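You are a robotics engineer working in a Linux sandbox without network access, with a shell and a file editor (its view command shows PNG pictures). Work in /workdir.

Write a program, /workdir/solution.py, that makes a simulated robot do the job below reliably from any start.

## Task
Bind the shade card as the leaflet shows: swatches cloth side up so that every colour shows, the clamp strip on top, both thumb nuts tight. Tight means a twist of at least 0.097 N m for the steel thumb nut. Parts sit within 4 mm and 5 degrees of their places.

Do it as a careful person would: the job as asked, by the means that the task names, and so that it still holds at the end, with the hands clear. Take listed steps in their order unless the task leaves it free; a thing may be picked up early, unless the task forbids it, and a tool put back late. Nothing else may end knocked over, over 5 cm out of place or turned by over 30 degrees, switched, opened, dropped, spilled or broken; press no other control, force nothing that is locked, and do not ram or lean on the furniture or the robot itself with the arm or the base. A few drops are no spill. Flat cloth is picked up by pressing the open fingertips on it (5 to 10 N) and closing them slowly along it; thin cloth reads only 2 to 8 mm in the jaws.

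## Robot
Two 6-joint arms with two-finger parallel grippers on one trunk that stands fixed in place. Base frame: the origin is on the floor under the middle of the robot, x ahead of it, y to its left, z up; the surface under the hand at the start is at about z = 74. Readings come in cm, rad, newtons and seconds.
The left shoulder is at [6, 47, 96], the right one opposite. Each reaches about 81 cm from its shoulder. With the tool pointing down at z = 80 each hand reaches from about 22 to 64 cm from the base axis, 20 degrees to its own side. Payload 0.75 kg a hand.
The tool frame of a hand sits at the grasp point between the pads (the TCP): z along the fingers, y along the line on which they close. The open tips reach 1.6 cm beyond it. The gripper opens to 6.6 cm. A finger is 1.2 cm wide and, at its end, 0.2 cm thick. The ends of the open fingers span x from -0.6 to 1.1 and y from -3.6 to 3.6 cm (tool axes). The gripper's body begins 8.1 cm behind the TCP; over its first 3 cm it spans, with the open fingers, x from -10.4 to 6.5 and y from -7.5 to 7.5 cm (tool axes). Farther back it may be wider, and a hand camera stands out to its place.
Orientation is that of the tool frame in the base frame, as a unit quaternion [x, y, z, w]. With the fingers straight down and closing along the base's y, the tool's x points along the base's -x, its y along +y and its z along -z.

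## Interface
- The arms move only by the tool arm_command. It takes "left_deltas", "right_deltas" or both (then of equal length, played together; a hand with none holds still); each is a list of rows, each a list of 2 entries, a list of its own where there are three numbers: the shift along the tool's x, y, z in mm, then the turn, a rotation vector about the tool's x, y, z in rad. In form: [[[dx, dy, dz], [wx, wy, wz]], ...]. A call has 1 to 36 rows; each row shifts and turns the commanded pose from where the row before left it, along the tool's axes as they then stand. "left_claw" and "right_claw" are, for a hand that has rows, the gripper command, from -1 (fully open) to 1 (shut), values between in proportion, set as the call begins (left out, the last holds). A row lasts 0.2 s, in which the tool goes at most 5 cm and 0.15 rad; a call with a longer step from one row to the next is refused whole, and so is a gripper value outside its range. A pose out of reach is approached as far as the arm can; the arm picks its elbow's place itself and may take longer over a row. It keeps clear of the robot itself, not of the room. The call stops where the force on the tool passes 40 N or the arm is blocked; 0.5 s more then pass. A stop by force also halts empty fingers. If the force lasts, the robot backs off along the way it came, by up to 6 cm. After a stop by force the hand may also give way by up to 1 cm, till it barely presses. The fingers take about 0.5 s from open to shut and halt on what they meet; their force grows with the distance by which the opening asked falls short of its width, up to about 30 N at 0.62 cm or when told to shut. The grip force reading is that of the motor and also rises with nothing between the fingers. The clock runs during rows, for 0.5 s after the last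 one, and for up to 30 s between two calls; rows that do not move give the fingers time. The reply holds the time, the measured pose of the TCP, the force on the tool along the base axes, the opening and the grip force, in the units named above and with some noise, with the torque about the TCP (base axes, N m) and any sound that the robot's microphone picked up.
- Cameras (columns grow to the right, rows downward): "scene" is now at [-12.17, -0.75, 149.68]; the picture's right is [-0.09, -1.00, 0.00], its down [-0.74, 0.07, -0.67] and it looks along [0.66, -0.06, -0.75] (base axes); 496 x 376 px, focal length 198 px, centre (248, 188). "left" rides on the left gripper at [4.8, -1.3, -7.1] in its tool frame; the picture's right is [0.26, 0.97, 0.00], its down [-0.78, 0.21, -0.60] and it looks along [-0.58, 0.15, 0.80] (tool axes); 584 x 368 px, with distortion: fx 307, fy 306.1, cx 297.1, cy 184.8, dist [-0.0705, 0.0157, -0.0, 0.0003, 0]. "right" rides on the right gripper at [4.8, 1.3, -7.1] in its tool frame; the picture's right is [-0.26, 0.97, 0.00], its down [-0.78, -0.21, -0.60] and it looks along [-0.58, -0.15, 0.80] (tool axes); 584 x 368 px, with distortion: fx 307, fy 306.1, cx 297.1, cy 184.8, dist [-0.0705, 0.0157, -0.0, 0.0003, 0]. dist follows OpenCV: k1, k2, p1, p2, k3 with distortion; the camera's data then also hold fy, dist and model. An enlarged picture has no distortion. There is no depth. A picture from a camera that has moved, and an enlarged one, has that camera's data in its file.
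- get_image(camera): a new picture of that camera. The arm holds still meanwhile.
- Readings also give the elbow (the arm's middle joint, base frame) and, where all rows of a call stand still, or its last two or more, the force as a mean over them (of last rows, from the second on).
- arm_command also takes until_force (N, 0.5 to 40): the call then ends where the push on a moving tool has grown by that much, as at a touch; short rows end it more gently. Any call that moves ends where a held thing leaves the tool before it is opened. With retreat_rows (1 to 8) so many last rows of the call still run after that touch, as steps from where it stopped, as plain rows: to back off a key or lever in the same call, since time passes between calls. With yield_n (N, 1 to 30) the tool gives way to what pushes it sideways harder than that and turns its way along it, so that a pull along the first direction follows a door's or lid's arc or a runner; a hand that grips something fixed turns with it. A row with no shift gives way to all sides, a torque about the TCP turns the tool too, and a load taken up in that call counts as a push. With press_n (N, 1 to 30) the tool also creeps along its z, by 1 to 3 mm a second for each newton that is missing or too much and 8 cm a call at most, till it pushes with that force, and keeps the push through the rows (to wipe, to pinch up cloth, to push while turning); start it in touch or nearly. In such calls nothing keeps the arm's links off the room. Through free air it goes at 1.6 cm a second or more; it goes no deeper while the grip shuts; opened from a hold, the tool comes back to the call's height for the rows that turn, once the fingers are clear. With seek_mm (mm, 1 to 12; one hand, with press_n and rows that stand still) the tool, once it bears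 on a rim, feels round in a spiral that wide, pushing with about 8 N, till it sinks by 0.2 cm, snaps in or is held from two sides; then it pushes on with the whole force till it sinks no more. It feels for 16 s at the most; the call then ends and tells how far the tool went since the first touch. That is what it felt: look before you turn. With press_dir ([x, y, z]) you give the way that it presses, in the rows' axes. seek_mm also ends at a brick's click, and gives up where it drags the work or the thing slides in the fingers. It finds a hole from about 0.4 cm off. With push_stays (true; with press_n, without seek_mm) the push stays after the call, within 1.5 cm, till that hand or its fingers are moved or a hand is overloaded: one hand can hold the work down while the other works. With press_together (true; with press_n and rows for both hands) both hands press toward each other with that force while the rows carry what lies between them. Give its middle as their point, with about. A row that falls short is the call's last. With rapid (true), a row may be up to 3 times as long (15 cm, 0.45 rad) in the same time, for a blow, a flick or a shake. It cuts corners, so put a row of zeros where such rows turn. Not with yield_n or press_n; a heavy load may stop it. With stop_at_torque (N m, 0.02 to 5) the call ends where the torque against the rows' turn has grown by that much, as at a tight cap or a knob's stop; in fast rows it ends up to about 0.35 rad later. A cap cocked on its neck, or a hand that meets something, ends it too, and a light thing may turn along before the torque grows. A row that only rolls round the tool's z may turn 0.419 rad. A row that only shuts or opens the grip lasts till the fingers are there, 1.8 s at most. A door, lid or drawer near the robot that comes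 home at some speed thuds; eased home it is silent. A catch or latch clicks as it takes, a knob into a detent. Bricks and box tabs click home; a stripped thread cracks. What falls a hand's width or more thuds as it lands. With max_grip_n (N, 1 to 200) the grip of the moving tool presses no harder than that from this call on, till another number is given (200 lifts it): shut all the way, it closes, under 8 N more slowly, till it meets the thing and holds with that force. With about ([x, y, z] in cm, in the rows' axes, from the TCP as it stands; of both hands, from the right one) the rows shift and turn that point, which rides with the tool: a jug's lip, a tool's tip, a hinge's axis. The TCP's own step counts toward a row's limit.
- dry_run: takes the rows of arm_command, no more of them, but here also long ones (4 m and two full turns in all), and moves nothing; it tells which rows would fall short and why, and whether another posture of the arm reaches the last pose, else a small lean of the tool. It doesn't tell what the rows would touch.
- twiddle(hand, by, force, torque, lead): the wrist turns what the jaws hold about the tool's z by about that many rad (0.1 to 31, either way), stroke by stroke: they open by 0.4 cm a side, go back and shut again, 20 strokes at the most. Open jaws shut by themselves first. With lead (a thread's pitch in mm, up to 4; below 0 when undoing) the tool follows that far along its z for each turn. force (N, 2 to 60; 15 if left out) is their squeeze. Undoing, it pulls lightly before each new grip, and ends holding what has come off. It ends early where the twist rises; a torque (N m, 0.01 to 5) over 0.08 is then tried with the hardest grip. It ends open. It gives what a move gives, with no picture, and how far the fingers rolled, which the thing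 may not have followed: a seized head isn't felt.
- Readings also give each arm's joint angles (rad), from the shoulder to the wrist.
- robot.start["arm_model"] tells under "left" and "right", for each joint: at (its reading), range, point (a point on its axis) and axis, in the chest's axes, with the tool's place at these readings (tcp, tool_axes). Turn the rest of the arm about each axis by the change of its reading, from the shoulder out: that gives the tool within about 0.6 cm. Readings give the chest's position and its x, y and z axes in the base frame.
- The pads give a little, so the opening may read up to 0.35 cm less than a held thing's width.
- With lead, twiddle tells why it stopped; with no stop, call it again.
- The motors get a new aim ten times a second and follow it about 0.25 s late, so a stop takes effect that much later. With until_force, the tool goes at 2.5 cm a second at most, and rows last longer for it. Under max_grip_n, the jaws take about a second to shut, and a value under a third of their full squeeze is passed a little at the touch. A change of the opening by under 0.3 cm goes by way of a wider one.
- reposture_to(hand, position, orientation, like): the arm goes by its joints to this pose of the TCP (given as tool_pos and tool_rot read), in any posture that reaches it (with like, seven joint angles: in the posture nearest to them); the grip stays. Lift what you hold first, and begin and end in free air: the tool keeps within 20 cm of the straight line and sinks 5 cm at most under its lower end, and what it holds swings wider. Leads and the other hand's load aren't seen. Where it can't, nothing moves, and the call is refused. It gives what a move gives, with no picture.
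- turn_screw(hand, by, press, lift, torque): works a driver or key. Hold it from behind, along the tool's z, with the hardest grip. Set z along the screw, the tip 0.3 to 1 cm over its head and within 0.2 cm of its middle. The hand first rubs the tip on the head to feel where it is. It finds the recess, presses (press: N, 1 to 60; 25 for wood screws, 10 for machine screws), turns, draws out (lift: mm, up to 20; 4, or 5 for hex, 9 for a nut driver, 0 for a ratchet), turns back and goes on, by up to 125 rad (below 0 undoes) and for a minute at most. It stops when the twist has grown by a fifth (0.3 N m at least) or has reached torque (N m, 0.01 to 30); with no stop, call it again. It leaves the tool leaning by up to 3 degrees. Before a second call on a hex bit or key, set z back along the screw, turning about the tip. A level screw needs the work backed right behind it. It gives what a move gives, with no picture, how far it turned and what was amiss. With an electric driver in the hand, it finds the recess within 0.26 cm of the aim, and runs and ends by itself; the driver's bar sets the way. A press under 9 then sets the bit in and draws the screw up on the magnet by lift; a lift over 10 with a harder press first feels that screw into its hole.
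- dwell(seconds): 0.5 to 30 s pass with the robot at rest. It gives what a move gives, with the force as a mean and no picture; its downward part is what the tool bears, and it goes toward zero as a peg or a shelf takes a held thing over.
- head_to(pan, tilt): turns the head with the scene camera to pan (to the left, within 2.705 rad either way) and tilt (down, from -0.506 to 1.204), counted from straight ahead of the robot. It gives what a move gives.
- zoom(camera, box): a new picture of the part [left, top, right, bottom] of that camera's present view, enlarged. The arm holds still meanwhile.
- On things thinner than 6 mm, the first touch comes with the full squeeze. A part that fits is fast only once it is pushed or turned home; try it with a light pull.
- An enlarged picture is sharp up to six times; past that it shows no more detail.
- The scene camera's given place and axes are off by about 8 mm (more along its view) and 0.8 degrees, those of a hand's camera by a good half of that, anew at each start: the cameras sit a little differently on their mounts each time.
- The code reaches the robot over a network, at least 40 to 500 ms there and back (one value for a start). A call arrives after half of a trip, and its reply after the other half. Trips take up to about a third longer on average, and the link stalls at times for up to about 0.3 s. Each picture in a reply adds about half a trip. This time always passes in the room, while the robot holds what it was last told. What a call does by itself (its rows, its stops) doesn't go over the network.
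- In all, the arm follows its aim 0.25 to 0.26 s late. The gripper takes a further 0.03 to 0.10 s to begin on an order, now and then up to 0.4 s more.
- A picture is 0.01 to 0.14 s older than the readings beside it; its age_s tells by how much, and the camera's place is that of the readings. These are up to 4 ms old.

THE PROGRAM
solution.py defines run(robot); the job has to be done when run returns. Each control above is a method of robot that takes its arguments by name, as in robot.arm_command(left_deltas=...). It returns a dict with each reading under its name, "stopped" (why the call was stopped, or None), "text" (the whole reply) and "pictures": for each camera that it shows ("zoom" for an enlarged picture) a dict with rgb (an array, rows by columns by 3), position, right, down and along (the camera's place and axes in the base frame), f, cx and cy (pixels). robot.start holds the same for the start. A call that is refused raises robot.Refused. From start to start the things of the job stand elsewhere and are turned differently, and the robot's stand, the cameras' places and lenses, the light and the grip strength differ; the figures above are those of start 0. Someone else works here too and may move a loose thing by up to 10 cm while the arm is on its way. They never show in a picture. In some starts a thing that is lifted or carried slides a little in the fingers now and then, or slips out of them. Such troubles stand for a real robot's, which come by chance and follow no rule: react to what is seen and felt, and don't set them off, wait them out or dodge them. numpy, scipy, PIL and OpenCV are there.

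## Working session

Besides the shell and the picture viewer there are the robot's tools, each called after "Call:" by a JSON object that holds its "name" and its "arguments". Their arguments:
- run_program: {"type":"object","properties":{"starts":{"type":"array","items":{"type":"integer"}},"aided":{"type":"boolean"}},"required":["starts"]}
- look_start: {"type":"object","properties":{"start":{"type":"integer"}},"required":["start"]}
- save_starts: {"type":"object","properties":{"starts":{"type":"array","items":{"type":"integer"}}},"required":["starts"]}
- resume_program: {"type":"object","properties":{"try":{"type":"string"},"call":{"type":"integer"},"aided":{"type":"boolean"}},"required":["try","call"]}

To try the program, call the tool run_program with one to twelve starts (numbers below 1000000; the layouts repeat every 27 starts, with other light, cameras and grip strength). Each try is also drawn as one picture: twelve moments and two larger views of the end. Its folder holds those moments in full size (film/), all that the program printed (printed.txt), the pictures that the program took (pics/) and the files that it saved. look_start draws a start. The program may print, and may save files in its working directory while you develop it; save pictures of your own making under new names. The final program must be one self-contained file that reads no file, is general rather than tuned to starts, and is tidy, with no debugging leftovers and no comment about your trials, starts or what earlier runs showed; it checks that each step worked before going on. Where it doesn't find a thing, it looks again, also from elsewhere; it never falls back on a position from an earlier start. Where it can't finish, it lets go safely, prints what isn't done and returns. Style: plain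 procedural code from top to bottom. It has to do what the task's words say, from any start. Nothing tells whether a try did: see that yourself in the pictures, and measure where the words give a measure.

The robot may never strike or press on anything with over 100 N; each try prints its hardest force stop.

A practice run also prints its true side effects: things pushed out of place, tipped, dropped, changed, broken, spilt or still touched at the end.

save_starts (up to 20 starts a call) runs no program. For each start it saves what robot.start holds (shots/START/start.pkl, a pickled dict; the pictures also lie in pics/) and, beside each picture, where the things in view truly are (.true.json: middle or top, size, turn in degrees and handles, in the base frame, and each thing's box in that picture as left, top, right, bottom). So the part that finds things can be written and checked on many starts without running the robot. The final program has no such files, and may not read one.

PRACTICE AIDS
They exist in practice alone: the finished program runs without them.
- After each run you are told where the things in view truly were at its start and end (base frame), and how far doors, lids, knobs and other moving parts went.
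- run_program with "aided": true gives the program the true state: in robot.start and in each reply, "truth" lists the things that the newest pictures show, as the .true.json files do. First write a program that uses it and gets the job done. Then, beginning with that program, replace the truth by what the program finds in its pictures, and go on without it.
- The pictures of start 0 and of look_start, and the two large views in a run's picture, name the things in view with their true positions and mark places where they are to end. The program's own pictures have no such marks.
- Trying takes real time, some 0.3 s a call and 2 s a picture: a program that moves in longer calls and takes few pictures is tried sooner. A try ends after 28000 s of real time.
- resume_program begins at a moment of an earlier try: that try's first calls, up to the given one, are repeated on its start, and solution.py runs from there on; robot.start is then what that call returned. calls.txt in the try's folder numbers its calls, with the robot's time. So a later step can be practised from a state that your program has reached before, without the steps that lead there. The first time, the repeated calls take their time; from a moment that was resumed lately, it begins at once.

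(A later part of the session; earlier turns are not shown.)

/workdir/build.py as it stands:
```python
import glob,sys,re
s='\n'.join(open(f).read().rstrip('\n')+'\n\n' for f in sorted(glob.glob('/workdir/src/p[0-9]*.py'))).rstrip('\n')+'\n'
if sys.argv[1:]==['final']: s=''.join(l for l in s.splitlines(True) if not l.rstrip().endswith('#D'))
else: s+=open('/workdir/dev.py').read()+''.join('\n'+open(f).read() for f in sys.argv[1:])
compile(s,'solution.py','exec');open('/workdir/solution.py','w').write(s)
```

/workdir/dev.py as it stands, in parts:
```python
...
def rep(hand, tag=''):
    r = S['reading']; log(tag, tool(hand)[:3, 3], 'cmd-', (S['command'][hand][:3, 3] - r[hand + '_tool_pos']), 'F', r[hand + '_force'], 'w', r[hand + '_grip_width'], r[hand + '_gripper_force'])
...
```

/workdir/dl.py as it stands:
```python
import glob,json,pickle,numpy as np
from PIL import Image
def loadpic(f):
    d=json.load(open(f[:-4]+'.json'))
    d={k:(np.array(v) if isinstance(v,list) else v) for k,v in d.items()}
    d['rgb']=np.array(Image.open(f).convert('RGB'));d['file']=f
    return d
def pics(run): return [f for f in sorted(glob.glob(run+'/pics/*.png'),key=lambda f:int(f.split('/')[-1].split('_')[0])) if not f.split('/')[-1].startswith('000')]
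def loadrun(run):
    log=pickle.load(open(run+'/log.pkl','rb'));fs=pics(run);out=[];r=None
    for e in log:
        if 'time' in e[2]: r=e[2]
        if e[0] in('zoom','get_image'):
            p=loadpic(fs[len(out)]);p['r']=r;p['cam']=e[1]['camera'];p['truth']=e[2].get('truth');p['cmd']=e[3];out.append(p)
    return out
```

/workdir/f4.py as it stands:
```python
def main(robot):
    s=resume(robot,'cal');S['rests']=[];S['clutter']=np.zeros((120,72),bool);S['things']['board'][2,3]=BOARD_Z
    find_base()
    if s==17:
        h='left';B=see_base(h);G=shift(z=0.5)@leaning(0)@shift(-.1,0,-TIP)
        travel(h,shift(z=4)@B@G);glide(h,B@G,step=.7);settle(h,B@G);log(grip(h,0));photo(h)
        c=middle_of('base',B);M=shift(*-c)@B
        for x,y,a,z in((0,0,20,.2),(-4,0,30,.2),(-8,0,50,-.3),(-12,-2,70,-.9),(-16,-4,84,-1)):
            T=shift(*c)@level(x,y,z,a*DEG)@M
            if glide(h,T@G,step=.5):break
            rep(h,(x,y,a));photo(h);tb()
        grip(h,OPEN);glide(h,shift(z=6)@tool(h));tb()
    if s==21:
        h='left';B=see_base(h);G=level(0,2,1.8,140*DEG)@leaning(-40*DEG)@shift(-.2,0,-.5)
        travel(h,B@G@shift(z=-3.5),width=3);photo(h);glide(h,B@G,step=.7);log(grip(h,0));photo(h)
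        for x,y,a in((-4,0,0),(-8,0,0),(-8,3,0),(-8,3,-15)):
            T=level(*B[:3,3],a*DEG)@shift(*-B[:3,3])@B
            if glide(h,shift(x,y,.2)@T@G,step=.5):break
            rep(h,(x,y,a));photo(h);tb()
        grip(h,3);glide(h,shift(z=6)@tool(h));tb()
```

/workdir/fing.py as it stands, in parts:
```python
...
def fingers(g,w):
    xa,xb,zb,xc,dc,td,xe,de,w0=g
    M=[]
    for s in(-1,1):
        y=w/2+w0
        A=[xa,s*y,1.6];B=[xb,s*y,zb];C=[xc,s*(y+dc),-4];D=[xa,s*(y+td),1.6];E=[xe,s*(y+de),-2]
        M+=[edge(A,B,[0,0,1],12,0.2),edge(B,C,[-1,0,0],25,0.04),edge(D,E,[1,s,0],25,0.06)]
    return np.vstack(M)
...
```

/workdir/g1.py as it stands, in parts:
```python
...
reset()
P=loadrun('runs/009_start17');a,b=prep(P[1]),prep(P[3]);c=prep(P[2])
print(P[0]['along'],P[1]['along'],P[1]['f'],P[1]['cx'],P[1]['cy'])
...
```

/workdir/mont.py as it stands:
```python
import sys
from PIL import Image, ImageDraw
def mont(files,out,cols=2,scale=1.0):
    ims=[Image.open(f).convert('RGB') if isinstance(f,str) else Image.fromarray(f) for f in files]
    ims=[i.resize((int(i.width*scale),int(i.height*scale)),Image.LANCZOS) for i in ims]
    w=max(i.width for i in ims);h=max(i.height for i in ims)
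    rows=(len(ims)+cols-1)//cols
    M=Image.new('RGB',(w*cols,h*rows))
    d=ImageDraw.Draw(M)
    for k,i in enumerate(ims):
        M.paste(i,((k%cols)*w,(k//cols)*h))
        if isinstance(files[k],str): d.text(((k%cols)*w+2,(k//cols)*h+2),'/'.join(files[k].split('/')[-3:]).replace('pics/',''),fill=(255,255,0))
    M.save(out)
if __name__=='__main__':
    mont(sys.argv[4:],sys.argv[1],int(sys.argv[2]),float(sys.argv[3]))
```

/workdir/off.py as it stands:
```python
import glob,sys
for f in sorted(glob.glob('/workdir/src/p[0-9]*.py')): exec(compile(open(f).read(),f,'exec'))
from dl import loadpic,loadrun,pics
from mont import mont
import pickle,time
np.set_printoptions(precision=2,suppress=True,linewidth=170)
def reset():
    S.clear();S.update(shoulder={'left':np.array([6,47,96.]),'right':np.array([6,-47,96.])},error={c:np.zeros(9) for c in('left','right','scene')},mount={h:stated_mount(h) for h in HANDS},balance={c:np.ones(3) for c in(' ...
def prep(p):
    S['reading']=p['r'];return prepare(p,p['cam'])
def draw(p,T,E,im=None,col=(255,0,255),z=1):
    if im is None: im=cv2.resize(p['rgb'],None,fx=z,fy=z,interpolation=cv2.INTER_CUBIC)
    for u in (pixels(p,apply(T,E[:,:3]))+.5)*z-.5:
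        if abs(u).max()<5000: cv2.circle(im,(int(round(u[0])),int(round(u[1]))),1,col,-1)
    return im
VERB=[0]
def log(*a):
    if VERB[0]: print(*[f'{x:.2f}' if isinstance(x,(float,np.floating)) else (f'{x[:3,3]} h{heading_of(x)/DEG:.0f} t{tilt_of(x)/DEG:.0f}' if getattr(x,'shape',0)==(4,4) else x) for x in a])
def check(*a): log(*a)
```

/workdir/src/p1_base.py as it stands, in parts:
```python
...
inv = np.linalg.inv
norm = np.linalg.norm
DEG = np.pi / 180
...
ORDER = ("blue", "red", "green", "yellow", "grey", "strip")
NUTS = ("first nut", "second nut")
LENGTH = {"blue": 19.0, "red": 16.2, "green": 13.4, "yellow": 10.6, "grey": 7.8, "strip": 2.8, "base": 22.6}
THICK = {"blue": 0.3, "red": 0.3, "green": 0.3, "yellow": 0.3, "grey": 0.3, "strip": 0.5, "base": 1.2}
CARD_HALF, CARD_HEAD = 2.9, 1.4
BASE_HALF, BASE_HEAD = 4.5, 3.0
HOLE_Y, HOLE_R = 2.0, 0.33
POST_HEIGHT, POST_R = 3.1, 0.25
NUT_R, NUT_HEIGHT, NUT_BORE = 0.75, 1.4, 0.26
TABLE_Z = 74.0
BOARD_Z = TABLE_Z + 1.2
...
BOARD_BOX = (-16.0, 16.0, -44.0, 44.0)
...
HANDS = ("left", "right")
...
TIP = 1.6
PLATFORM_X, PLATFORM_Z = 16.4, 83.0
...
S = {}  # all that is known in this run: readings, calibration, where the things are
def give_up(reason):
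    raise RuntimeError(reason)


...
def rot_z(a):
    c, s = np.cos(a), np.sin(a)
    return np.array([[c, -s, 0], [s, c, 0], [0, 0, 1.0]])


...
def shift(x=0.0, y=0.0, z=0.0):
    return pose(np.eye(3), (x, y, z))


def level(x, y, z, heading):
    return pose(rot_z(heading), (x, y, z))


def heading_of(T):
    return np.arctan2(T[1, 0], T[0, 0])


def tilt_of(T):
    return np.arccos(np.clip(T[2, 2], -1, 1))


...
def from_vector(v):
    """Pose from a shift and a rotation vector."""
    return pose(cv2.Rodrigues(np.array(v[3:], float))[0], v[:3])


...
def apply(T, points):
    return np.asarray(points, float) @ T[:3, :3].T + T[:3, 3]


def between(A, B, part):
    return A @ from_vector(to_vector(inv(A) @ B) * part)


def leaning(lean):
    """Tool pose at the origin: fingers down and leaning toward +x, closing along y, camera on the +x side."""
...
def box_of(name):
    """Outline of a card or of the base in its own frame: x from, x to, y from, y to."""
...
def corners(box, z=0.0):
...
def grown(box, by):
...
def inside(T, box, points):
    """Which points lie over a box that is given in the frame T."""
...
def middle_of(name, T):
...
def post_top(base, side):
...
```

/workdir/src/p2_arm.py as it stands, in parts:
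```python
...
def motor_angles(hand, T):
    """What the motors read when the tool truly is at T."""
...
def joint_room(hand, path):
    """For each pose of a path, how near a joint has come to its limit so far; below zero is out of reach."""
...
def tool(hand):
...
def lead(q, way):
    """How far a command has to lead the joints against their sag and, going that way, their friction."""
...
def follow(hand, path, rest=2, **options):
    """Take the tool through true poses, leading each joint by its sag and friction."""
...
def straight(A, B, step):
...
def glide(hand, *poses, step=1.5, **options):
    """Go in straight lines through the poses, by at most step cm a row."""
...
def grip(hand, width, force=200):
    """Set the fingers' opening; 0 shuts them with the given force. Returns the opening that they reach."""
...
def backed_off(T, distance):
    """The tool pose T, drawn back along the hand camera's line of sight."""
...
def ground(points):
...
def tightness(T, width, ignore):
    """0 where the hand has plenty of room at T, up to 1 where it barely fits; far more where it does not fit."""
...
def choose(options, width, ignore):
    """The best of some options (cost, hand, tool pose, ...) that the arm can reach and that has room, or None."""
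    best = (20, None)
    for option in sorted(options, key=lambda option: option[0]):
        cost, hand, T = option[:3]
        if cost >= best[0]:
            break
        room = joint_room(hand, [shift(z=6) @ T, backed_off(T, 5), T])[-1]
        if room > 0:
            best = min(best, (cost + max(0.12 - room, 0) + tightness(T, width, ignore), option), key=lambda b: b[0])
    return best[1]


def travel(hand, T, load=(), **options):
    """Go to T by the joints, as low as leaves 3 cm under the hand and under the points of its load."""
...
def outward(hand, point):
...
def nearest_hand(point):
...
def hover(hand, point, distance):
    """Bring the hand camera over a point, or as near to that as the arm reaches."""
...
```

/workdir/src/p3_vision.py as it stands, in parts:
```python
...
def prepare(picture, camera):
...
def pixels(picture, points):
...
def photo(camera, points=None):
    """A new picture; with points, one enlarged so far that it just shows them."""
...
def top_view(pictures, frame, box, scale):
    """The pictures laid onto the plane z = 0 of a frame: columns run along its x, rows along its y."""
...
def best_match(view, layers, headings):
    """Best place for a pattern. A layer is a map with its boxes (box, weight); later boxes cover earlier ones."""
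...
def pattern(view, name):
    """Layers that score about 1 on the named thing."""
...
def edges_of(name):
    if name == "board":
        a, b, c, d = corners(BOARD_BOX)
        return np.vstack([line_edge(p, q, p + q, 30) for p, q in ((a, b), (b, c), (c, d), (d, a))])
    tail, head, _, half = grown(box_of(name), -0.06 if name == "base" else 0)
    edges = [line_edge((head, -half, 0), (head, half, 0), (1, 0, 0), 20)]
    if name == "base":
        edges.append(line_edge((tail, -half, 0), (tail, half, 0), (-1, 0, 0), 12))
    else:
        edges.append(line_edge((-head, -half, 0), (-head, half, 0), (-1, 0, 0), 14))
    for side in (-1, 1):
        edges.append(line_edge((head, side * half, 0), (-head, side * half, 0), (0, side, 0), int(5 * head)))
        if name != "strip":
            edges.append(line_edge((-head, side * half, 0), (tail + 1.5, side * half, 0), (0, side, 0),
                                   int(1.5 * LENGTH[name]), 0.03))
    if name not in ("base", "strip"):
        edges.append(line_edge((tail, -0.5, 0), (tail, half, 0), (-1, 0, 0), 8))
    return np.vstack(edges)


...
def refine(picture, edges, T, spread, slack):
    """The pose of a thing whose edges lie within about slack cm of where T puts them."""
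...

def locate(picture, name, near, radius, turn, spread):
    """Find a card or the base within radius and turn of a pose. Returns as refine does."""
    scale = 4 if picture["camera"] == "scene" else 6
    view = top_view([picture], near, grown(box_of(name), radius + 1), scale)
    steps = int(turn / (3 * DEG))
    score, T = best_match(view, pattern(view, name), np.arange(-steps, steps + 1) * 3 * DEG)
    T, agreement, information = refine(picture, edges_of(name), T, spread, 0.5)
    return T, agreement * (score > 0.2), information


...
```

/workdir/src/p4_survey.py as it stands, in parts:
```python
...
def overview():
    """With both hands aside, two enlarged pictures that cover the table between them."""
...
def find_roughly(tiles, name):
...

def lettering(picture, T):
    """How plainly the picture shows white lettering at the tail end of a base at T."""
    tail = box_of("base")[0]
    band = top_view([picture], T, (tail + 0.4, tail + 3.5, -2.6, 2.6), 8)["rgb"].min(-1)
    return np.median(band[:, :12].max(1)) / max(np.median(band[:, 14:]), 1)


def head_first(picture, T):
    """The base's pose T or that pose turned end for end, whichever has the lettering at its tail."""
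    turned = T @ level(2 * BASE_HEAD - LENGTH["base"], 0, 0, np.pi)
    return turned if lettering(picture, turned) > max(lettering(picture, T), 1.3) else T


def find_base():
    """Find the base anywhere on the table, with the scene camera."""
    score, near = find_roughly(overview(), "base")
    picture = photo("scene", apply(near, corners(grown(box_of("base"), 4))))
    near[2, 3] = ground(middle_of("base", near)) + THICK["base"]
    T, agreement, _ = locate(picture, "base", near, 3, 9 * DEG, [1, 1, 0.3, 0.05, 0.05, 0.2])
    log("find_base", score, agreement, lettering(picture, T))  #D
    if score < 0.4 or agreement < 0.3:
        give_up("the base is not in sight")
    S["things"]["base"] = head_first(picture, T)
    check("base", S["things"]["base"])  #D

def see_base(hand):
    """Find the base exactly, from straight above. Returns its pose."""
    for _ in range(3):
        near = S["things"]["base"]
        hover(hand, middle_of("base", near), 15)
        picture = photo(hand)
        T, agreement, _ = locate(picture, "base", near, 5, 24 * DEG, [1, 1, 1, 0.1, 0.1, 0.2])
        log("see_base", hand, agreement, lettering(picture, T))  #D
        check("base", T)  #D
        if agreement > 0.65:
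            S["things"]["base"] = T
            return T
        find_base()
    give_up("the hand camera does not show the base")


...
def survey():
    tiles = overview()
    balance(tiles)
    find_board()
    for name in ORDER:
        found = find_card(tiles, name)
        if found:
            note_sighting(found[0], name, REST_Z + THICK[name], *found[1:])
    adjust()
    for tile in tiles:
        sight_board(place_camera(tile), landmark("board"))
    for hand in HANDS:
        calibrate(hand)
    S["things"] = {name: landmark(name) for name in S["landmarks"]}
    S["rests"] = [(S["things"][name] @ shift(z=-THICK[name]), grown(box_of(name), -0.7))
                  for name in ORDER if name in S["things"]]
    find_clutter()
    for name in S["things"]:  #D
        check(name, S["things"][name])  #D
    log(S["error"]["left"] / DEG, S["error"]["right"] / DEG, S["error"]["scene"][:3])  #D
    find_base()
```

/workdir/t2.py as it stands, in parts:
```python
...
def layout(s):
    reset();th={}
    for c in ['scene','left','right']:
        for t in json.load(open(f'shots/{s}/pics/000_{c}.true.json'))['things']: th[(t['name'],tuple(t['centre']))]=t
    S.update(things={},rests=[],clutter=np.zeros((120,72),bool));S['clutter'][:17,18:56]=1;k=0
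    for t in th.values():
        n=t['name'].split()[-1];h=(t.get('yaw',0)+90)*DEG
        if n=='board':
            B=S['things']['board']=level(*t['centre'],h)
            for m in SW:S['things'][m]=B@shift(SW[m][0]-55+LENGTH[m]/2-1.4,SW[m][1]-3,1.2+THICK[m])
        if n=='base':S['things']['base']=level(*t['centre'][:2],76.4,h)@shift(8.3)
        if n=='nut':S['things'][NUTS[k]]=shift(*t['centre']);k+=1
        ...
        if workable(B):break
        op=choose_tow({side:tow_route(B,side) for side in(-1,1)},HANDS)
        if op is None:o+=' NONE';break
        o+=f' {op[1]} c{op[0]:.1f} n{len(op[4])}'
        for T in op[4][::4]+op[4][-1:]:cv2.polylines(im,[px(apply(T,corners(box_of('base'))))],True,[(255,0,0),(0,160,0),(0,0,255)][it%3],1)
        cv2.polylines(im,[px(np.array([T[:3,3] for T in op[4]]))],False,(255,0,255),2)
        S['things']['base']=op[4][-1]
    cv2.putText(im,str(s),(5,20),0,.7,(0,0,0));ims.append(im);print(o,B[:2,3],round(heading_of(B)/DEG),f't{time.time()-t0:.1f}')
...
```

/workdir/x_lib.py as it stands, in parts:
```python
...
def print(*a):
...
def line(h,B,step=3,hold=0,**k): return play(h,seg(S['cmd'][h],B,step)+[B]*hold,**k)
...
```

Call:
{"name": "resume_program", "arguments": {"try": "010_start21", "call": 32, "aided": true}}

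```text
start 21: the program ran to its end; ended at 106 s after 25 calls; force stops 0; side effects: none; picture: runs/016_start21/film.png
truly, at the start (base frame, cm): shade card base middle [55.0, 3.0, 77.3], turned -90.0 degrees; blue swatch middle [55.0, -22.0, 76.6], turned -90.0 degrees; red swatch middle [55.0, 17.5, 76.6], turned -90.0 degrees; green swatch middle [53.0, 37.5, 76.6], turned -90.0 degrees; yellow swatch middle [52.0, -11.5, 76.6], turned -90.0 degrees; grey swatch middle [51.0, 27.5, 76.6], turned -90.0 degrees; clamp strip middle [59.0, -33.0, 76.6], turned -90.0 degrees; steel thumb nut middle [50.2, -34.0, 75.9], turned -101.0 degrees; steel thumb nut middle [36.7, -32.1, 74.7], turned -66.0 degrees; swatch board middle [55.0, 3.0, 75.2], turned -90.0 degrees; pink face towel middle [44.4, -52.6, 76.3], its own corners [[52.6, -52.9, 75.7], [50.3, -60.6, 74.7], [46.8, -62.8, 75.8], [36.8, -45.2, 81.9]], 38% lying open
truly, at the end (base frame, cm): shade card base middle [47.8, 4.2, 77.3], turned -75.0 degrees; blue swatch middle [55.0, -22.0, 76.6], turned -90.0 degrees; red swatch middle [55.0, 17.5, 76.6], turned -90.0 degrees; green swatch middle [53.0, 37.5, 76.6], turned -90.0 degrees; yellow swatch middle [52.0, -11.5, 76.6], turned -90.0 degrees; grey swatch middle [51.0, 27.5, 76.6], turned -90.0 degrees; clamp strip middle [59.0, -33.0, 76.6], turned -90.0 degrees; steel thumb nut middle [50.2, -34.0, 75.9], turned -101.0 degrees; steel thumb nut middle [36.7, -32.1, 74.7], turned -66.0 degrees; swatch board middle [55.0, 3.0, 75.2], turned -90.0 degrees; pink face towel middle [44.4, -52.6, 76.3], its own corners [[52.6, -52.9, 75.7], [50.3, -60.6, 74.7], [46.8, -62.8, 75.8], [36.8, -45.2, 81.9]], 38% lying open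; shade card leaflet middle [82.2, 0.4, 87.3], turned -90.0 degrees; towel basket middle [54.5, -53.6, 77.0], turned -90.0 degrees; green face towel middle [63.2, -54.0, 76.9], its own corners [[57.7, -46.2, 75.7], [62.2, -53.4, 74.7], [71.9, -62.7, 79.5], [63.5, -44.5, 76.9]], 29% lying open
```

```bash
cd /workdir; for d in runs/01[56]*; do echo $d; cut -c1-220 $d/log.txt; done
```

```text
runs/015_start17
[0 71s] resumed /workdir/runs/010_start17/state_cal.pkl
[3 71s] find_base 0.95 0.67 1.04
[3 71s] base [52.74  3.37 76.06] h6.3 t3.3 err [ -16.39   -0.03   -0.34    5.19   -0.35 -179.6 ]
[5 77s] see_base left 0.90 1.07
[5 77s] base [54.44  3.58 77.24] h6.3 t0.9 err [ -18.1    -0.05    0.84    0.89   -1.08 -179.75]
[12 100s] 0.00
[14 102s] (0, 0, 20) [51.4   7.99 79.11] cmd- [ 0.57 -0.42  2.01] F [6.3, -6.8, 0.1] w 0.00 22.40
[16 102s]  BASE [44.7, 2.5, 77.3] 186.00 0
[17 105s] (-4, 0, 30) [48.84  7.64 79.11] cmd- [ 0.33 -0.51  2.04] F [-0.9, 0.8, -1.7] w 0.00 22.40
[19 105s]  BASE [44.7, 2.5, 77.3] 186.00 0
[20 109s] (-8, 0, 50) [42.77  9.44 78.79] cmd- [ 0.39 -0.4   1.53] F [-3.6, 3.1, -1.8] w 0.00 23.10
[22 109s]  BASE [44.7, 2.5, 77.3] 186.00 0
[23 114s] (-12, -2, 70) [36.27  8.61 78.  ] cmd- [ 0.25 -0.47  1.53] F [6.1, -7.9, -1.0] w 0.00 22.80
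[25 114s]  BASE [44.7, 2.5, 77.3] 186.00 0
[26 118s] (-16, -4, 84) [30.17  6.8  78.08] cmd- [ 0.29 -0.46  1.25] F [4.0, -6.8, -0.7] w 0.00 22.70
[28 118s]  BASE [44.7, 2.5, 77.3] 186.00 0
[31 122s]  BASE [44.7, 2.5, 77.3] 186.00 0
[31 122s] real 80.19 cpu 0.87
runs/016_start21
[0 72s] resumed /workdir/runs/010_start21/state_cal.pkl
[3 72s] find_base 0.95 0.83 2.11
[3 72s] base [63.44  2.58 76.42] h0.2 t0.8 err [ 0.14 -0.42  0.02 -0.05  0.83  0.16]
[5 79s] see_base left 0.97 1.03
[5 79s] base [63.98  2.38 75.78] h-0.1 t0.2 err [ 0.68 -0.62 -0.62 -0.15 -0.12 -0.09]
[9 90s] 0.25
[11 93s] (-4, 0, 0) [60.63  5.15 78.54] cmd- [-0.17 -1.13  2.12] F [2.7, 1.8, 0.4] w 0.25 26.30
[13 93s]  BASE [51.9, 3.3, 77.3] 5.00 0
[14 97s] (-8, 0, 0) [56.73  5.21 78.55] cmd- [-0.3  -1.21  1.88] F [1.3, 4.9, 1.0] w 0.23 26.00
[16 97s]  BASE [48.1, 2.9, 77.3] 8.00 0
[17 99s] (-8, 3, 0) [55.77  7.09 78.56] cmd- [ 0.66 -0.05  1.74] F [-0.6, -2.2, 0.4] w 0.23 26.70
[19 99s]  BASE [47.5, 4.0, 77.3] 15.00 0
[20 102s] (-8, 3, -15) [55.94  6.77 78.58] cmd- [1.07 0.29 1.75] F [1.8, -3.6, -0.6] w 0.13 26.10
[22 102s]  BASE [47.8, 4.2, 77.3] 15.00 0
[25 106s]  BASE [47.8, 4.2, 77.3] 15.00 0
[25 106s] real 76.67 cpu 0.87
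```

```bash
cd /workdir && cat >> off.py <<'E'
def run_pics(run):
    """pictures of a dev run, each with the state at that time"""
    L=pickle.load(open(run+'/log.pkl','rb'));fs=pics(run);E=[(i+1,e) for i,e in enumerate(L) if e[0] in('zoom','get_image')];out={}
    for f,(i,e) in zip(fs[len(fs)-len(E):],E):
        p=loadpic(f);p.update(cam=e[1]['camera'],S=e[2]['S'],truth=e[2].get('truth'));out[i]=p
    return out
def at(p):
    reset();S.update(rests=[],clutter=np.zeros((120,72),bool));S.update(pickle.loads(p['S']));return prepare(p,p['cam'])
E
cat > t3.py <<'E'
from off import *
ims=[]
for r in('015_start17','016_start21'):
    P=run_pics('runs/'+r);near=pickle.loads(P[5]['S'])['things']['base']
    p=at(P[3]);ims.append(draw(p,near,edges_of('base')))
    p=at(P[5]);T,a,_=locate(p,'base',near,5,24*DEG,[1,1,1,.1,.1,.2]);ims.append(draw(p,T,edges_of('base')))
mont(ims,'m.png',2,1.2)
E
python t3.py
```

```text
(no output)
```

View /workdir/m.png

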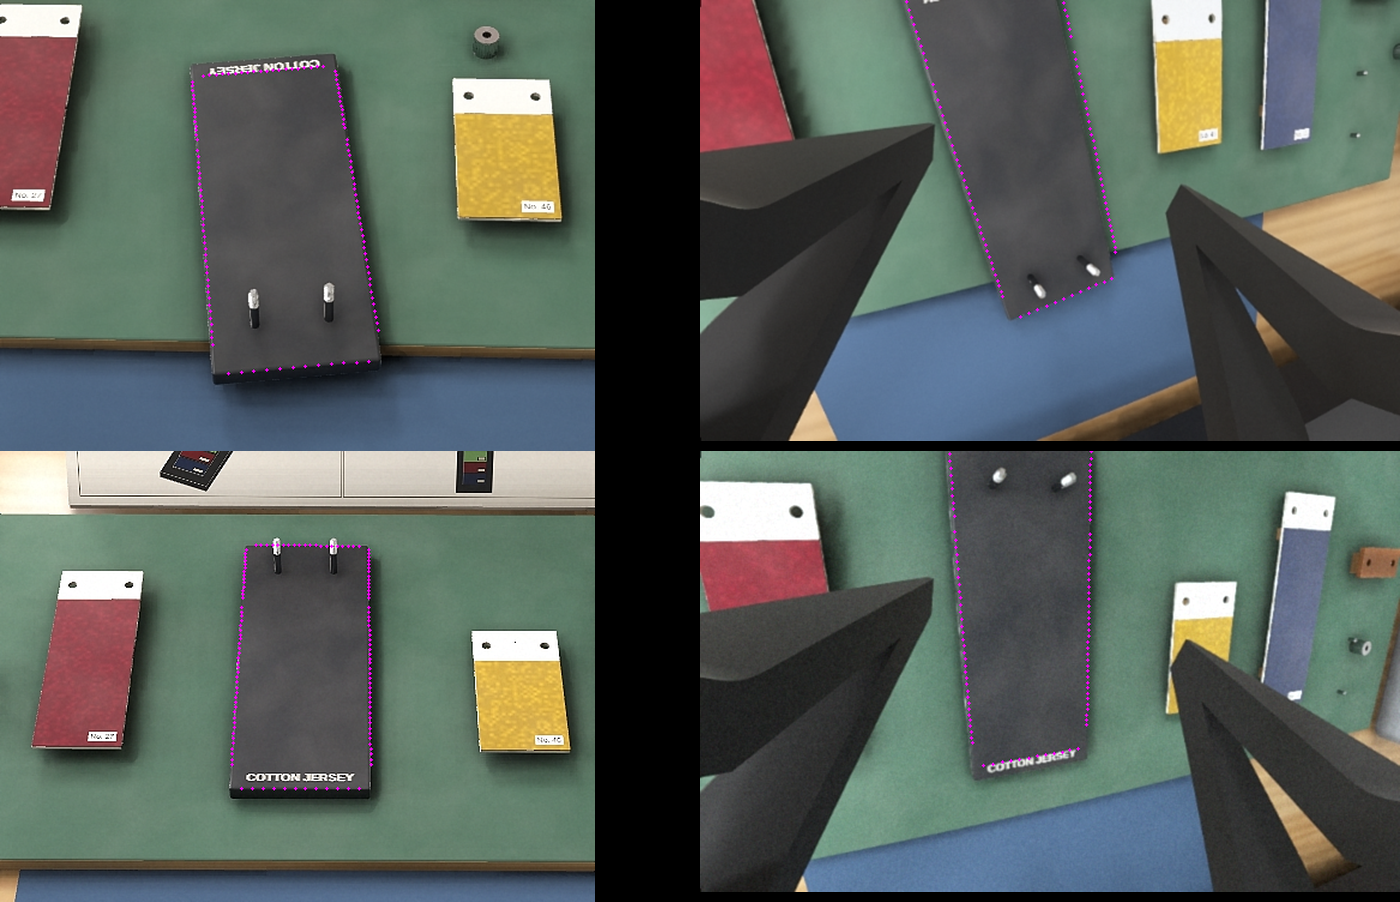

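```bash
cd /workdir && python - <<'E'
p='/workdir/src/p3_vision.py';s=open(p).read()
s=s.replace('''def locate(picture''','''def chroma(picture):
    """The picture without its brightness: the grey base stands out in it, but its lettering and its shadow do not."""
    rgb = picture["soft"] * S["balance"][picture["camera"]]
    return dict(picture, soft=(2 * (rgb - rgb.mean(2, keepdims=True))).astype(np.float32))


def locate(picture''')
s=s.replace('refine(picture, edges_of(name), T, spread, 0.5)','refine(chroma(picture) if name == "base" else picture, edges_of(name), T, spread, 0.5)')
s=s.replace('grown(box_of(name), -0.06 if name == "base" else 0)','box_of(name)')
open(p,'w').write(s)
p='/workdir/src/p4_survey.py';s=open(p).read()
a=s.index('def lettering');b=s.index('def see_base')
s=s[:a]+'''def lettering(picture, T):
    """How plainly the picture shows white lettering at the tail end of a base at T."""
    tail = box_of("base")[0]
    rgb = top_view([picture], T, (tail - 1, tail + 3, -2.6, 2.6), 8)["rgb"]
    return np.median((rgb.min(-1) - 2 * np.ptp(rgb, axis=-1)).max(1))


def find_base():
    """Find the base anywhere on the table, with the scene camera."""
    score, near = find_roughly(overview(), "base")
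    if score < 0.4:
        give_up("the base is not in sight")
    picture = photo("scene", apply(near, corners(grown(box_of("base"), 4))))
    near[2, 3] = ground(middle_of("base", near)) + THICK["base"] / 2
    view = top_view([picture], near, grown(box_of("base"), 5), 4)
    T = best_match(view, pattern(view, "base"), np.arange(-8, 9, 2) * DEG)[1] @ shift(z=THICK["base"] / 2)
    turned = T @ level(2 * BASE_HEAD - LENGTH["base"], 0, 0, np.pi)
    S["things"]["base"] = max((T, turned), key=lambda T: lettering(picture, T))
    log("find_base", score, lettering(picture, T), lettering(picture, turned))  #D
    check("base", S["things"]["base"])  #D


'''+s[b:]
s=s.replace('hover(hand, middle_of("base", near), 15)','hover(hand, apply(near, (-1, 0, 0)), 12)').replace('log("see_base", hand, agreement, lettering(picture, T))','log("see_base", hand, agreement)')
open(p,'w').write(s)
E
cat > t3.py <<'E'
from off import *
ims=[]
for r in('015_start17','016_start21'):
    P=run_pics('runs/'+r);near=pickle.loads(P[5]['S'])['things']['base']
    p=at(P[3]);print(lettering(p,near),lettering(p,near@level(-16.6,0,0,np.pi)))
    p=at(P[5]);T,a,_=locate(p,'base',near,5,24*DEG,[1,1,1,.1,.1,.2]);print(T[:3,3],a,tilt_of(T)/DEG)
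reset();P=loadrun('runs/009_start17');p=prep(P[0]);q=prep(P[1])
T,a,_=locate(p,'base',level(36.4,1.6,76.4,186*DEG),5,24*DEG,[1,1,1,.1,.1,.2]);print(T[:3,3],a)
T,a,_=refine(chroma(q),edges_of('base'),T,[1,1,1,.003,.003,.1],.2);print(T[:3,3],a)
print(pixels(q,apply(T,[(0,-2,3.1),(0,2,3.1),(0,-2,0),(0,-2,3.3),(0.1,2,3.3)])),[(184,145),(386.5,80),(214,136)])
E
python t3.py; python build.py f4.py
```

```text
73.17244 178.2391
[53.69  3.57 76.12] 1.0 0.22034827725681225
170.30328 66.03514
[63.23  2.58 76.23] 0.9423076923076923 0.706118074610346
[36.69  1.04 75.81] 0.9206349206349206
[36.7   1.05 75.8 ] 1.0
[[183.01 137.44]
 [382.39  72.62]
 [214.54 129.5 ]
 [180.47 138.07]
 [384.39  77.62]] [(184, 145), (386.5, 80), (214, 136)]
```

Call:
{"name": "resume_program", "arguments": {"try": "010_start17", "call": 32, "aided": true}}

```text
start 17: the program ran to its end; ended at 110 s after 26 calls; force stops 0; side effects: none; picture: runs/017_start17/film.png
truly, at the start (base frame, cm): shade card base middle [44.7, 2.5, 77.3], turned 96.0 degrees; blue swatch middle [51.5, -21.2, 76.6], turned -91.0 degrees; red swatch middle [52.0, 18.3, 76.6], turned -91.0 degrees; green swatch middle [50.3, 38.3, 76.6], turned -91.0 degrees; yellow swatch middle [48.7, -10.6, 76.6], turned -91.0 degrees; grey swatch middle [48.2, 28.4, 76.6], turned -91.0 degrees; clamp strip middle [55.4, -32.2, 76.6], turned -91.0 degrees; steel thumb nut middle [49.1, -38.1, 75.9], turned -29.0 degrees; steel thumb nut middle [57.8, -10.1, 75.9], turned 20.0 degrees; pink face towel middle [44.4, -52.6, 76.3], its own corners [[52.6, -52.9, 75.7], [50.3, -60.5, 74.7], [46.9, -62.7, 75.8], [36.8, -45.1, 81.9]], 38% lying open; swatch board middle [51.9, 3.8, 75.2], turned -91.0 degrees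; towel basket middle [54.5, -53.6, 77.0], turned -90.0 degrees
truly, at the end (base frame, cm): shade card base middle [42.9, -2.3, 77.3], turned 114.0 degrees; blue swatch middle [51.5, -21.2, 76.6], turned -91.0 degrees; red swatch middle [52.0, 18.3, 76.6], turned -91.0 degrees; green swatch middle [50.3, 38.3, 76.6], turned -91.0 degrees; yellow swatch middle [48.7, -10.7, 76.6], turned -91.0 degrees; clamp strip middle [55.4, -32.2, 76.6], turned -91.0 degrees; swatch board middle [51.9, 3.8, 75.2], turned -91.0 degrees; pink face towel middle [44.4, -52.6, 76.3], its own corners [[52.6, -52.9, 75.7], [50.3, -60.5, 74.7], [46.9, -62.7, 75.8], [36.8, -45.1, 81.9]], 38% lying open; towel basket middle [54.5, -53.6, 77.0], turned -90.0 degrees; green face towel middle [63.2, -53.9, 76.9], its own corners [[57.7, -46.1, 75.7], [62.2, -53.4, 74.7], [71.9, -62.7, 79.5], [63.5, -44.5, 76.9]], 29% lying open
```

```bash
cd /workdir; for d in runs/017*; do echo $d; cut -c1-220 $d/log.txt; done
```

```text
runs/017_start17
[0 71s] resumed /workdir/runs/010_start17/state_cal.pkl
[3 71s] find_base 0.95 73.68 177.41
[3 71s] base [37.23  1.7  76.4 ] h-174.5 t0.0 err [-0.79  0.02 -0.    0.    0.   -0.5 ]
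[5 77s] see_base left 0.99
[5 77s] base [37.14  1.76 76.13] h-173.7 t0.1 err [-0.71 -0.05 -0.27 -0.09 -0.11  0.3 ]
[12 95s] 4.45
[14 98s] (0, 0, 20) [37.81 -0.96 78.26] cmd- [ 0.62 -0.54  2.04] F [5.7, -8.9, 0.6] w 4.41 31.20
[16 98s]  BASE [44.7, 1.0, 77.3] 195.00 0
[17 100s] (-4, 0, 30) [35.67 -1.63 78.26] cmd- [-0.53 -1.11  2.01] F [0.9, 3.3, -3.8] w 4.14 31.10
[19 100s]  BASE [42.7, 0.7, 77.4] 197.00 0
[20 104s] (-8, 0, 50) [33.87 -3.6  78.12] cmd- [-0.68 -1.13  1.69] F [4.3, -0.7, 1.0] w 0.00 31.30
[22 104s]  BASE [42.1, -1.8, 77.3] 200.00 0
[23 106s] STOP arm_command stopped in row 4 (left hand): the held thing left the tool; the commanded pose is now the measured one
[26 110s]  BASE [42.9, -2.3, 77.3] 204.00 0
[26 110s] real 94.89 cpu 0.82
```

```bash
cd /workdir
python - <<'E'
p='/workdir/src/p1_base.py';s=open(p).read()
s=s.replace('"base": 1.2}','"base": 1.0}').replace('4.5, 3.0','4.5, 2.8').replace('= 3.1, 0.25','= 3.3, 0.25')
s=s.replace('HOLE_Y, HOLE_R','BASE_TAIL = BASE_HEAD - LENGTH["base"]\nHOLE_Y, HOLE_R')
open(p,'w').write(s)
p='/workdir/src/p2_arm.py';s=open(p).read()
s=s.replace('[shift(z=6) @ T, backed_off(T, 5), T]','[shift(z=5) @ T, T @ shift(z=-3.5), T]')
open(p,'w').write(s)
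E
cat > src/p6_tow.py <<'E'
# ---------------------------------------------------------------- bringing the base within reach

def card_grasp(name, lean, depth=0.25):
    """The tool's pose in a card's frame: beside its holes, the middle of the fingertips that deep under it."""
    return shift(z=-THICK[name] - depth) @ leaning(lean) @ shift(-0.3, 0, -TIP)


def upright_over(hand, point):
    """The upright tool with its fingertips at a point and its roll joint in the middle of its range."""
    return level(*point, outward(hand, point) + np.pi) @ shift(z=TIP) @ leaning(0)


def nut_hand(base, spare=0.03):
    """The hand that stands upright over both posts, or None."""
    for hand in HANDS[::-1]:
        over = [upright_over(hand, post_top(base, side)[:3, 3] + (0, 0, 4)) for side in (-1, 1)]
        if joint_room(hand, over)[-1] > spare:
            return hand
    return None


def workable(base, spare=0.03):
    """Whether the base lies flat on the table, with both hands able to lay cards on and one to turn the nuts."""
    if tilt_of(base) > 2.5 * DEG or base[2, 3] > TABLE_Z + THICK["base"] + 0.6 or base[0, 3] < PLATFORM_X + 9.5:
        return False
    outline = apply(base, corners(box_of("base")))
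    if outline[:, 0].min() < PLATFORM_X + 3 or inside(S["things"]["board"], grown(BOARD_BOX, -1), outline).any():
        return False
    path = [base @ shift(x, 0, z) @ card_grasp("red", 22 * DEG) for x, z in ((-4, 6), (0, 6), (0, 1))]
    return min(joint_room(hand, path)[-1] for hand in HANDS) > spare and nut_hand(base, spare) is not None


def overhang(poses):
    """For each pose of the base, how far each corner (tail, head, head, tail) lies past the board's front edge."""
    local = inv(S["things"]["board"]) @ np.array(poses)
    return local[:, 0, :3] @ corners(box_of("base")).T + local[:, 0, 3:] - BOARD_BOX[0]


def swing(T, pivot, angle):
    """Poses of the base as it turns about a point of its middle line."""
    count = int(abs(angle) * 20) + 1
    return [T @ level(pivot, 0, 0, angle * (i + 1) / count) @ shift(-pivot) for i in range(count)]


def push_route(base):
    """Poses of the base as its tail is pushed off the board's front edge; none while its head is on the board."""
    over = overhang([base])[0]
    if over[1:3].max() > 0 or over.max() < -0.5:
        return []
    route = swing(base, BASE_HEAD, -np.sign(base[1, 0]) * (abs(heading_of(base)) - 85 * DEG))
    return route[:1 + (overhang(route).max(1) > -0.5).sum()]


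def gaps(route, points):
    """For each pose of the base, the distance of each point from its outline."""
    back = inv(np.array(route))
    x, y = (back[:, i, :2] @ points[:, :2].T + back[:, i, 3:] for i in (0, 1))
    return np.maximum.reduce([BASE_TAIL - x, x - BASE_HEAD, abs(y) - BASE_HALF])


def lead_route(base, side):
    """Poses of the base as it is led by one post, like a trailer on its tail edge: swing, straight run, swing.

    The route keeps off the cards, off the nuts where it can, and never climbs back onto the board.
    Returns its cost and its poses.
    """
    start = level(*base[:2, 3], TABLE_Z + THICK["base"], heading_of(base))
    drawbar = np.array([-BASE_TAIL, side * HOLE_Y, 0])
    tail, heading = apply(start, (BASE_TAIL, 0, 0))[:2], heading_of(start) + np.arctan2(drawbar[1], drawbar[0])
    cards = np.vstack([apply(T, np.vstack([edges_of(name)[::2, :3], corners(box_of(name))]))
                       for name, T in S["things"].items() if name in ORDER and name not in S["stack"]])
    nuts = np.reshape([T[:3, 3] for name, T in S["things"].items() if name in NUTS], (-1, 3))
    plans = []
    for goal in [np.array([x, y]) for x in (27, 28.5, 30) for y in (-12.5, -10.5, -8.5, 7, 9, 11, 13)]:
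        post = goal - (side * HOLE_Y * np.sign(goal[1]), 0)
        for first in np.arange(-60, 61, 4) * DEG:
            way = rot_z(heading + first)[:2, :2]
            ahead, aside = (post - tail) @ way
            for left in np.array([-1, 1]) * np.sqrt(max(drawbar @ drawbar - aside ** 2, 0)):
                run, last = ahead - left, np.arctan2(aside, left)
                cost = 20 * (abs(first) + abs(last)) + abs(run) + abs(abs(goal[1]) - 10.5) + 10 * (goal[1] > 0)
                plans += [(cost, first, run, last)] * bool(left)
    best = (np.inf, [])
    for cost, first, run, last in sorted(plans):
        if cost > best[0]:
            break
        route = [start] + swing(start, BASE_TAIL, first)
        route += [route[-1] @ shift(*drawbar * d / norm(drawbar)) for d in np.linspace(0, run, int(abs(run)) + 2)[1:]]
        route += swing(route[-1], BASE_TAIL, last)
        whole = route + push_route(route[-1])
        over, places = overhang(whole) + 0.5, np.array(whole)[:, :3, 3]
        reach = np.min([norm(places[:, :2] - S["shoulder"][hand][:2], axis=1) for hand in HANDS], axis=0)
        cost += (len(whole) - len(route) + 12) * (len(whole) > len(route))
        cost += 3 * (over.clip(0) * (np.minimum.accumulate(over) < 0)).sum()
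        cost += 2 * ((PLATFORM_X + 3.5 - apply(S["things"]["board"], (BOARD_BOX[0], 0, 0))[0] - over).clip(0) ** 2).sum()
        cost += 5 * (reach - max(reach[0], 70)).clip(0).sum()
        if cost < best[0] and workable(whole[-1], 0.08):
            cost += 2 * ((2.5 - gaps(whole, cards).min(1)).clip(0) ** 2).sum()
            cost += 15 * (gaps(whole, nuts).min(0) < NUT_R + 2).sum()
            best = min(best, (cost, route), key=lambda plan: plan[0])
    return best


def with_heights(base, route):
    """A level route made to start from the base's true pose and to step down where the base leaves the board."""
    heights = [ground(apply(T, [(2, -4, 0), (2, 4, 0), (-8, 0, 0)])).max() + 0.3 - TABLE_Z for T in route]
    heights = np.convolve(np.pad(heights, (3, 0), "edge"), np.ones(4) / 4, "valid")
    return [between(T @ inv(route[0]) @ base, shift(z=z) @ T, min(i / 10, 1))
            for i, (T, z) in enumerate(zip(route, heights))]


def choose_hold(route, holds, hands, width):
    """The hand and the hold with which the base can be taken farthest along a route, and that stretch of it."""
    options = []
    for hold in holds:
        for hand in hands:
            if joint_room(hand, [route[0] @ hold])[0] > 0:
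                count = 3 * (joint_room(hand, [T @ hold for T in route[2:-1:3] + route[-1:]]) > 0.03).sum()
                cost = np.arccos(-hold[2, 2].clip(-1, 1)) + 0.2 * max(len(route) - count, 0)
                options += [(cost, hand, route[0] @ hold, hold, route[:count])] * bool(count)
    return choose(options, width, "base")


def plan_base_move(base, hands):
    """The next move: whether it is a push, the poses that the base is to sweep in all, and the hold or None."""
    postures = [level(0, 0, 0, heading * DEG) @ leaning(lean * DEG)
                for heading in range(0, 360, 20) for lean in (-46, -40, -32, -18, 0, 18, 32)]
    side, (_, lead) = min(((side, lead_route(base, side)) for side in (-1, 1)), key=lambda plan: plan[1][0])
    push = push_route(level(*base[:2, 3], BOARD_Z, heading_of(base)))
    if push and (len(lead) < 7 or len(push) < 8) and (tilt_of(base) > 2.5 * DEG or len(push) > 3):
        edge = -np.sign(base[1, 0]) * (BASE_HALF + 2)
        route = [level(*base[:2, 3], BOARD_Z, heading_of(base))] + push + swing(push[-1], BASE_HEAD, 0.024 * edge)
        holds = [shift(BASE_TAIL + 2.5, edge, 0.35) @ posture @ shift(-0.3, 0, -TIP) for posture in postures]
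        return True, route, choose_hold(route, holds, hands, 0)
    if not lead:
        give_up("there is no way to bring the base where both hands reach it")
    route = with_heights(base, lead)
    stretch = 14 if base[0, 3] > 50 else 30
    holds = [shift(0, side * HOLE_Y, 1.9) @ posture @ shift(-0.2, 0, -0.5) for posture in postures]
    return False, lead + push_route(lead[-1]), choose_hold(route[:stretch + 8 * (len(route) <= stretch + 8)], holds, hands, 3)


def move_base(pushing, hand, hold, route):
    """Push the base with shut fingers, or lead it by a post."""
    width = 0.3 if pushing else 3
    if travel(hand, route[0] @ hold @ shift(z=-3.5), width=width) or glide(hand, route[0] @ hold, step=0.8):
        return
    if pushing or 0.1 < grip(hand, 0) < 1:
        follow(hand, [T for A, B in zip(route, route[1:]) for T in straight(A @ hold, B @ hold, 0.8)])
        S["things"]["base"] = min(route[:len(route) - 3 * pushing], key=lambda T: norm((T @ hold - tool(hand))[:2, 3]))
    rep(hand, "moved base")  #D
    if not pushing:
        glide(hand, tool(hand), rest=0)
        grip(hand, width)
    glide(hand, shift(z=2) @ tool(hand) @ shift(z=-2), rest=0)


def bring_base_near():
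    """The upright hand does not reach far over the board, so the base is moved onto the table before it."""
    hand = None
    for _ in range(16):
        base = S["things"]["base"]
        if workable(base):
            best = hand or nearest_hand(base[:3, 3])
        else:
            pushing, sweep, option = plan_base_move(base, HANDS)
            best = option[1] if option else nearest_hand(base[:3, 3])
            if clear_nuts_off(sweep):
                hand = None
        if best == hand:
            if workable(base):
                return
            if option is None:
                break
            log("push" if pushing else "lead", *option[:3], len(option[4]), "of", len(sweep), option[4][-1])  #D
            move_base(pushing, hand, *option[3:])
        hand = best
        see_base(hand)
    give_up("the base cannot be brought within reach")

E
python - <<'E'
s=open('/workdir/t2.py').read()
a=s.index("        op=choose_tow");b=s.index("        if op is None")
s=s[:a]+"        pu,sw,op=plan_base_move(B,HANDS)\n"+s[b:]
s=s.replace("f' {op[1]} c","f' {\"PUSH\"*int(pu)}{op[1]} c").replace("S['things']['base']=op[4][-1]","B=op[4][-1-4*pu];S['things']['base']=level(*B[:2,3],75 if overhang([B]).max()<0 else 76.2,heading_of(B))")
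s=s.replace("76.4,h)@shift(8.3)","76.2,h)@shift(8.5)@from_vector([0,0,0,t['tilt']*DEG,0,0])")
open('/workdir/t2.py','w').write(s)
E
python t2.py
```

```text
0: NONE [63.5  3. ] 0 t1.1
1: NONE [63.5  3. ] 0 t1.5
2: NONE [65.84  1.84] 7 t0.8
3: NONE [64.45  7.25] 34 t2.0
4: left c0.0 n15 PUSHleft c0.3 n22 [27.14 11.42] 99 t1.1
5: right c0.6 n14 left c0.3 n27 [30.06 -9.  ] -76 t0.4
6: left c0.0 n15 PUSHright c0.0 n9 [29.52 10.4 ] 93 t0.4
7: left c0.0 n13 PUSHleft c0.3 n24 [26.4   7.41] 105 t1.0
8: left c0.3 n37 PUSHright c0.3 n22 [26.3  -7.32] -105 t1.3
9: right c0.0 n34 [ 29.95 -10.04] -77 t2.1
10: right c0.0 n14 PUSHright c0.3 n19 [26.66 -7.51] -113 t0.7
11: left c0.6 n14 left c0.3 n29 [ 28.48 -12.19] -81 t1.9
12: right c0.0 n20 PUSHright c0.3 n16 [26.43 -6.14] -108 t0.7
13: PUSHright c0.0 n9 left c0.0 n9 [30.    9.09] 93 t0.3
14: left c0.6 n14 left c0.3 n27 [ 30.05 -12.93] -78 t1.8
15: NONE [63.5  3. ] 0 t1.8
16: left c0.6 n14 left c0.0 n14 right c0.0 n20 [ 29.94 -10.01] -76 t0.3
17: right c0.0 n23 PUSHright c0.3 n22 [26.14 -7.48] -102 t0.8
18: right c0.3 n33 PUSHright c0.0 n20 [ 25.95 -10.96] -110 t0.6
19: right c0.0 n22 [ 28.44 -10.99] -104 t0.1
20: left c0.6 n14 left c0.3 n27 [30.04 13.38] 79 t0.8
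21: NONE [63.5  3. ] 0 t1.2
22: NONE [63.5  3. ] 0 t1.2
23: PUSHright c0.0 n12 [33.24  6.28] 90 t0.6
24: left c0.0 n25 PUSHleft c0.3 n25 [26.69 11.13] 102 t1.5
25: left c0.6 n14 left c0.3 n26 [30.05 -8.94] -77 t0.2
26: left c0.6 n14 left c0.3 n32 [ 26.98 -10.21] -82 t2.9
```

```bash
cd /workdir && cat > t3.py <<'E'
from t2 import *
for s in(0,2,3):
  layout(s);B=S['things']['base']
  for side in(-1,1):
    c,r=lead_route(B,side);print(side,round(c),[(T[:2,3].round().tolist(),round(heading_of(T)/DEG)) for T in r[::6]])
    for lean in(-46,-40):
      for az in(100,120,140):
        T=B@level(0,2*side,1.9,az*DEG)@leaning(lean*DEG)@shift(-.2,0,-.5)
        j=joint_room('left',[shift(z=5)@T,T@shift(z=-3.5),T])
        if j[-1]>0:print(lean,az,motor_angles('left',T),j,tightness(T,3,'base'))
E
python t3.py
```

```text
-1 67 [([64.0, 3.0], 0), ([61.0, 1.0], -8), ([55.0, 2.0], -8), ([49.0, 4.0], -8), ([45.0, 3.0], -14), ([43.0, -3.0], -31), ([39.0, -7.0], -48), ([35.0, -11.0], -65)]
1 72 [([64.0, 3.0], 0), ([63.0, -2.0], -16), ([57.0, -1.0], -16), ([51.0, -0.0], -16), ([45.0, 1.0], -16), ([43.0, -4.0], -30), ([39.0, -8.0], -46), ([35.0, -11.0], -63)]
-46 120 [ 0.53  1.16  0.75  0.67  0.61 -0.96] [0.13 0.13 0.04] 0.0
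-46 140 [ 0.61  1.08  0.91  0.18  0.35 -0.23] [0.21 0.07 0.07] 0.0
-40 140 [ 0.62  1.14  0.75  0.1   0.56 -0.15] [0.15 0.15 0.06] 0.0
-1 58 [([66.0, 2.0], 7), ([64.0, 7.0], 23), ([59.0, 5.0], 23), ([53.0, 4.0], 23), ([48.0, 2.0], 23), ([44.0, 5.0], 34), ([40.0, 9.0], 51), ([35.0, 12.0], 68)]
1 64 [([66.0, 2.0], 7), ([63.0, 4.0], 15), ([57.0, 1.0], 15), ([52.0, -1.0], 15), ([48.0, 2.0], 26), ([45.0, 7.0], 43), ([41.0, 11.0], 60), ([35.0, 13.0], 77), ([29.0, 13.0], 94)]
-1 244 [([64.0, 7.0], 34), ([62.0, 5.0], 30), ([56.0, 2.0], 30), ([51.0, -0.0], 30), ([47.0, 2.0], 41), ([43.0, 6.0], 58), ([38.0, 8.0], 74), ([32.0, 9.0], 91)]
-46 100 [ 0.56  1.17  0.73  0.38  0.48 -0.52] [0.12 0.12 0.03] 0.0
-46 120 [ 0.65  1.16  0.75 -0.32  0.46  0.42] [0.13 0.13 0.04] 0.0
1 569 [([64.0, 7.0], 34), ([63.0, 3.0], 26), ([58.0, 0.0], 26), ([55.0, 5.0], 43), ([50.0, 9.0], 60), ([45.0, 11.0], 77), ([39.0, 11.0], 95), ([33.0, 10.0], 112)]
-46 100 [ 0.53  1.    1.08  0.63  0.34 -0.79] [0.19 0.09 0.09] 0.0
-46 120 [ 0.62  0.99  1.1  -0.45  0.28  0.55] [0.14 0.02 0.02] 0.0
-46 140 [ 0.71  1.07  0.94 -0.82  0.59  1.18] [0.22 0.22 0.13] 0.0
-40 100 [ 0.54  1.03  0.96  0.36  0.5  -0.53] [0.25 0.24 0.17] 0.0
-40 120 [ 0.62  1.02  0.98 -0.24  0.46  0.34] [0.26 0.2  0.18] 0.0
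-40 140 [ 0.69  1.1   0.82 -0.59  0.7   0.94] [0.18 0.18 0.1 ] 0.0
```

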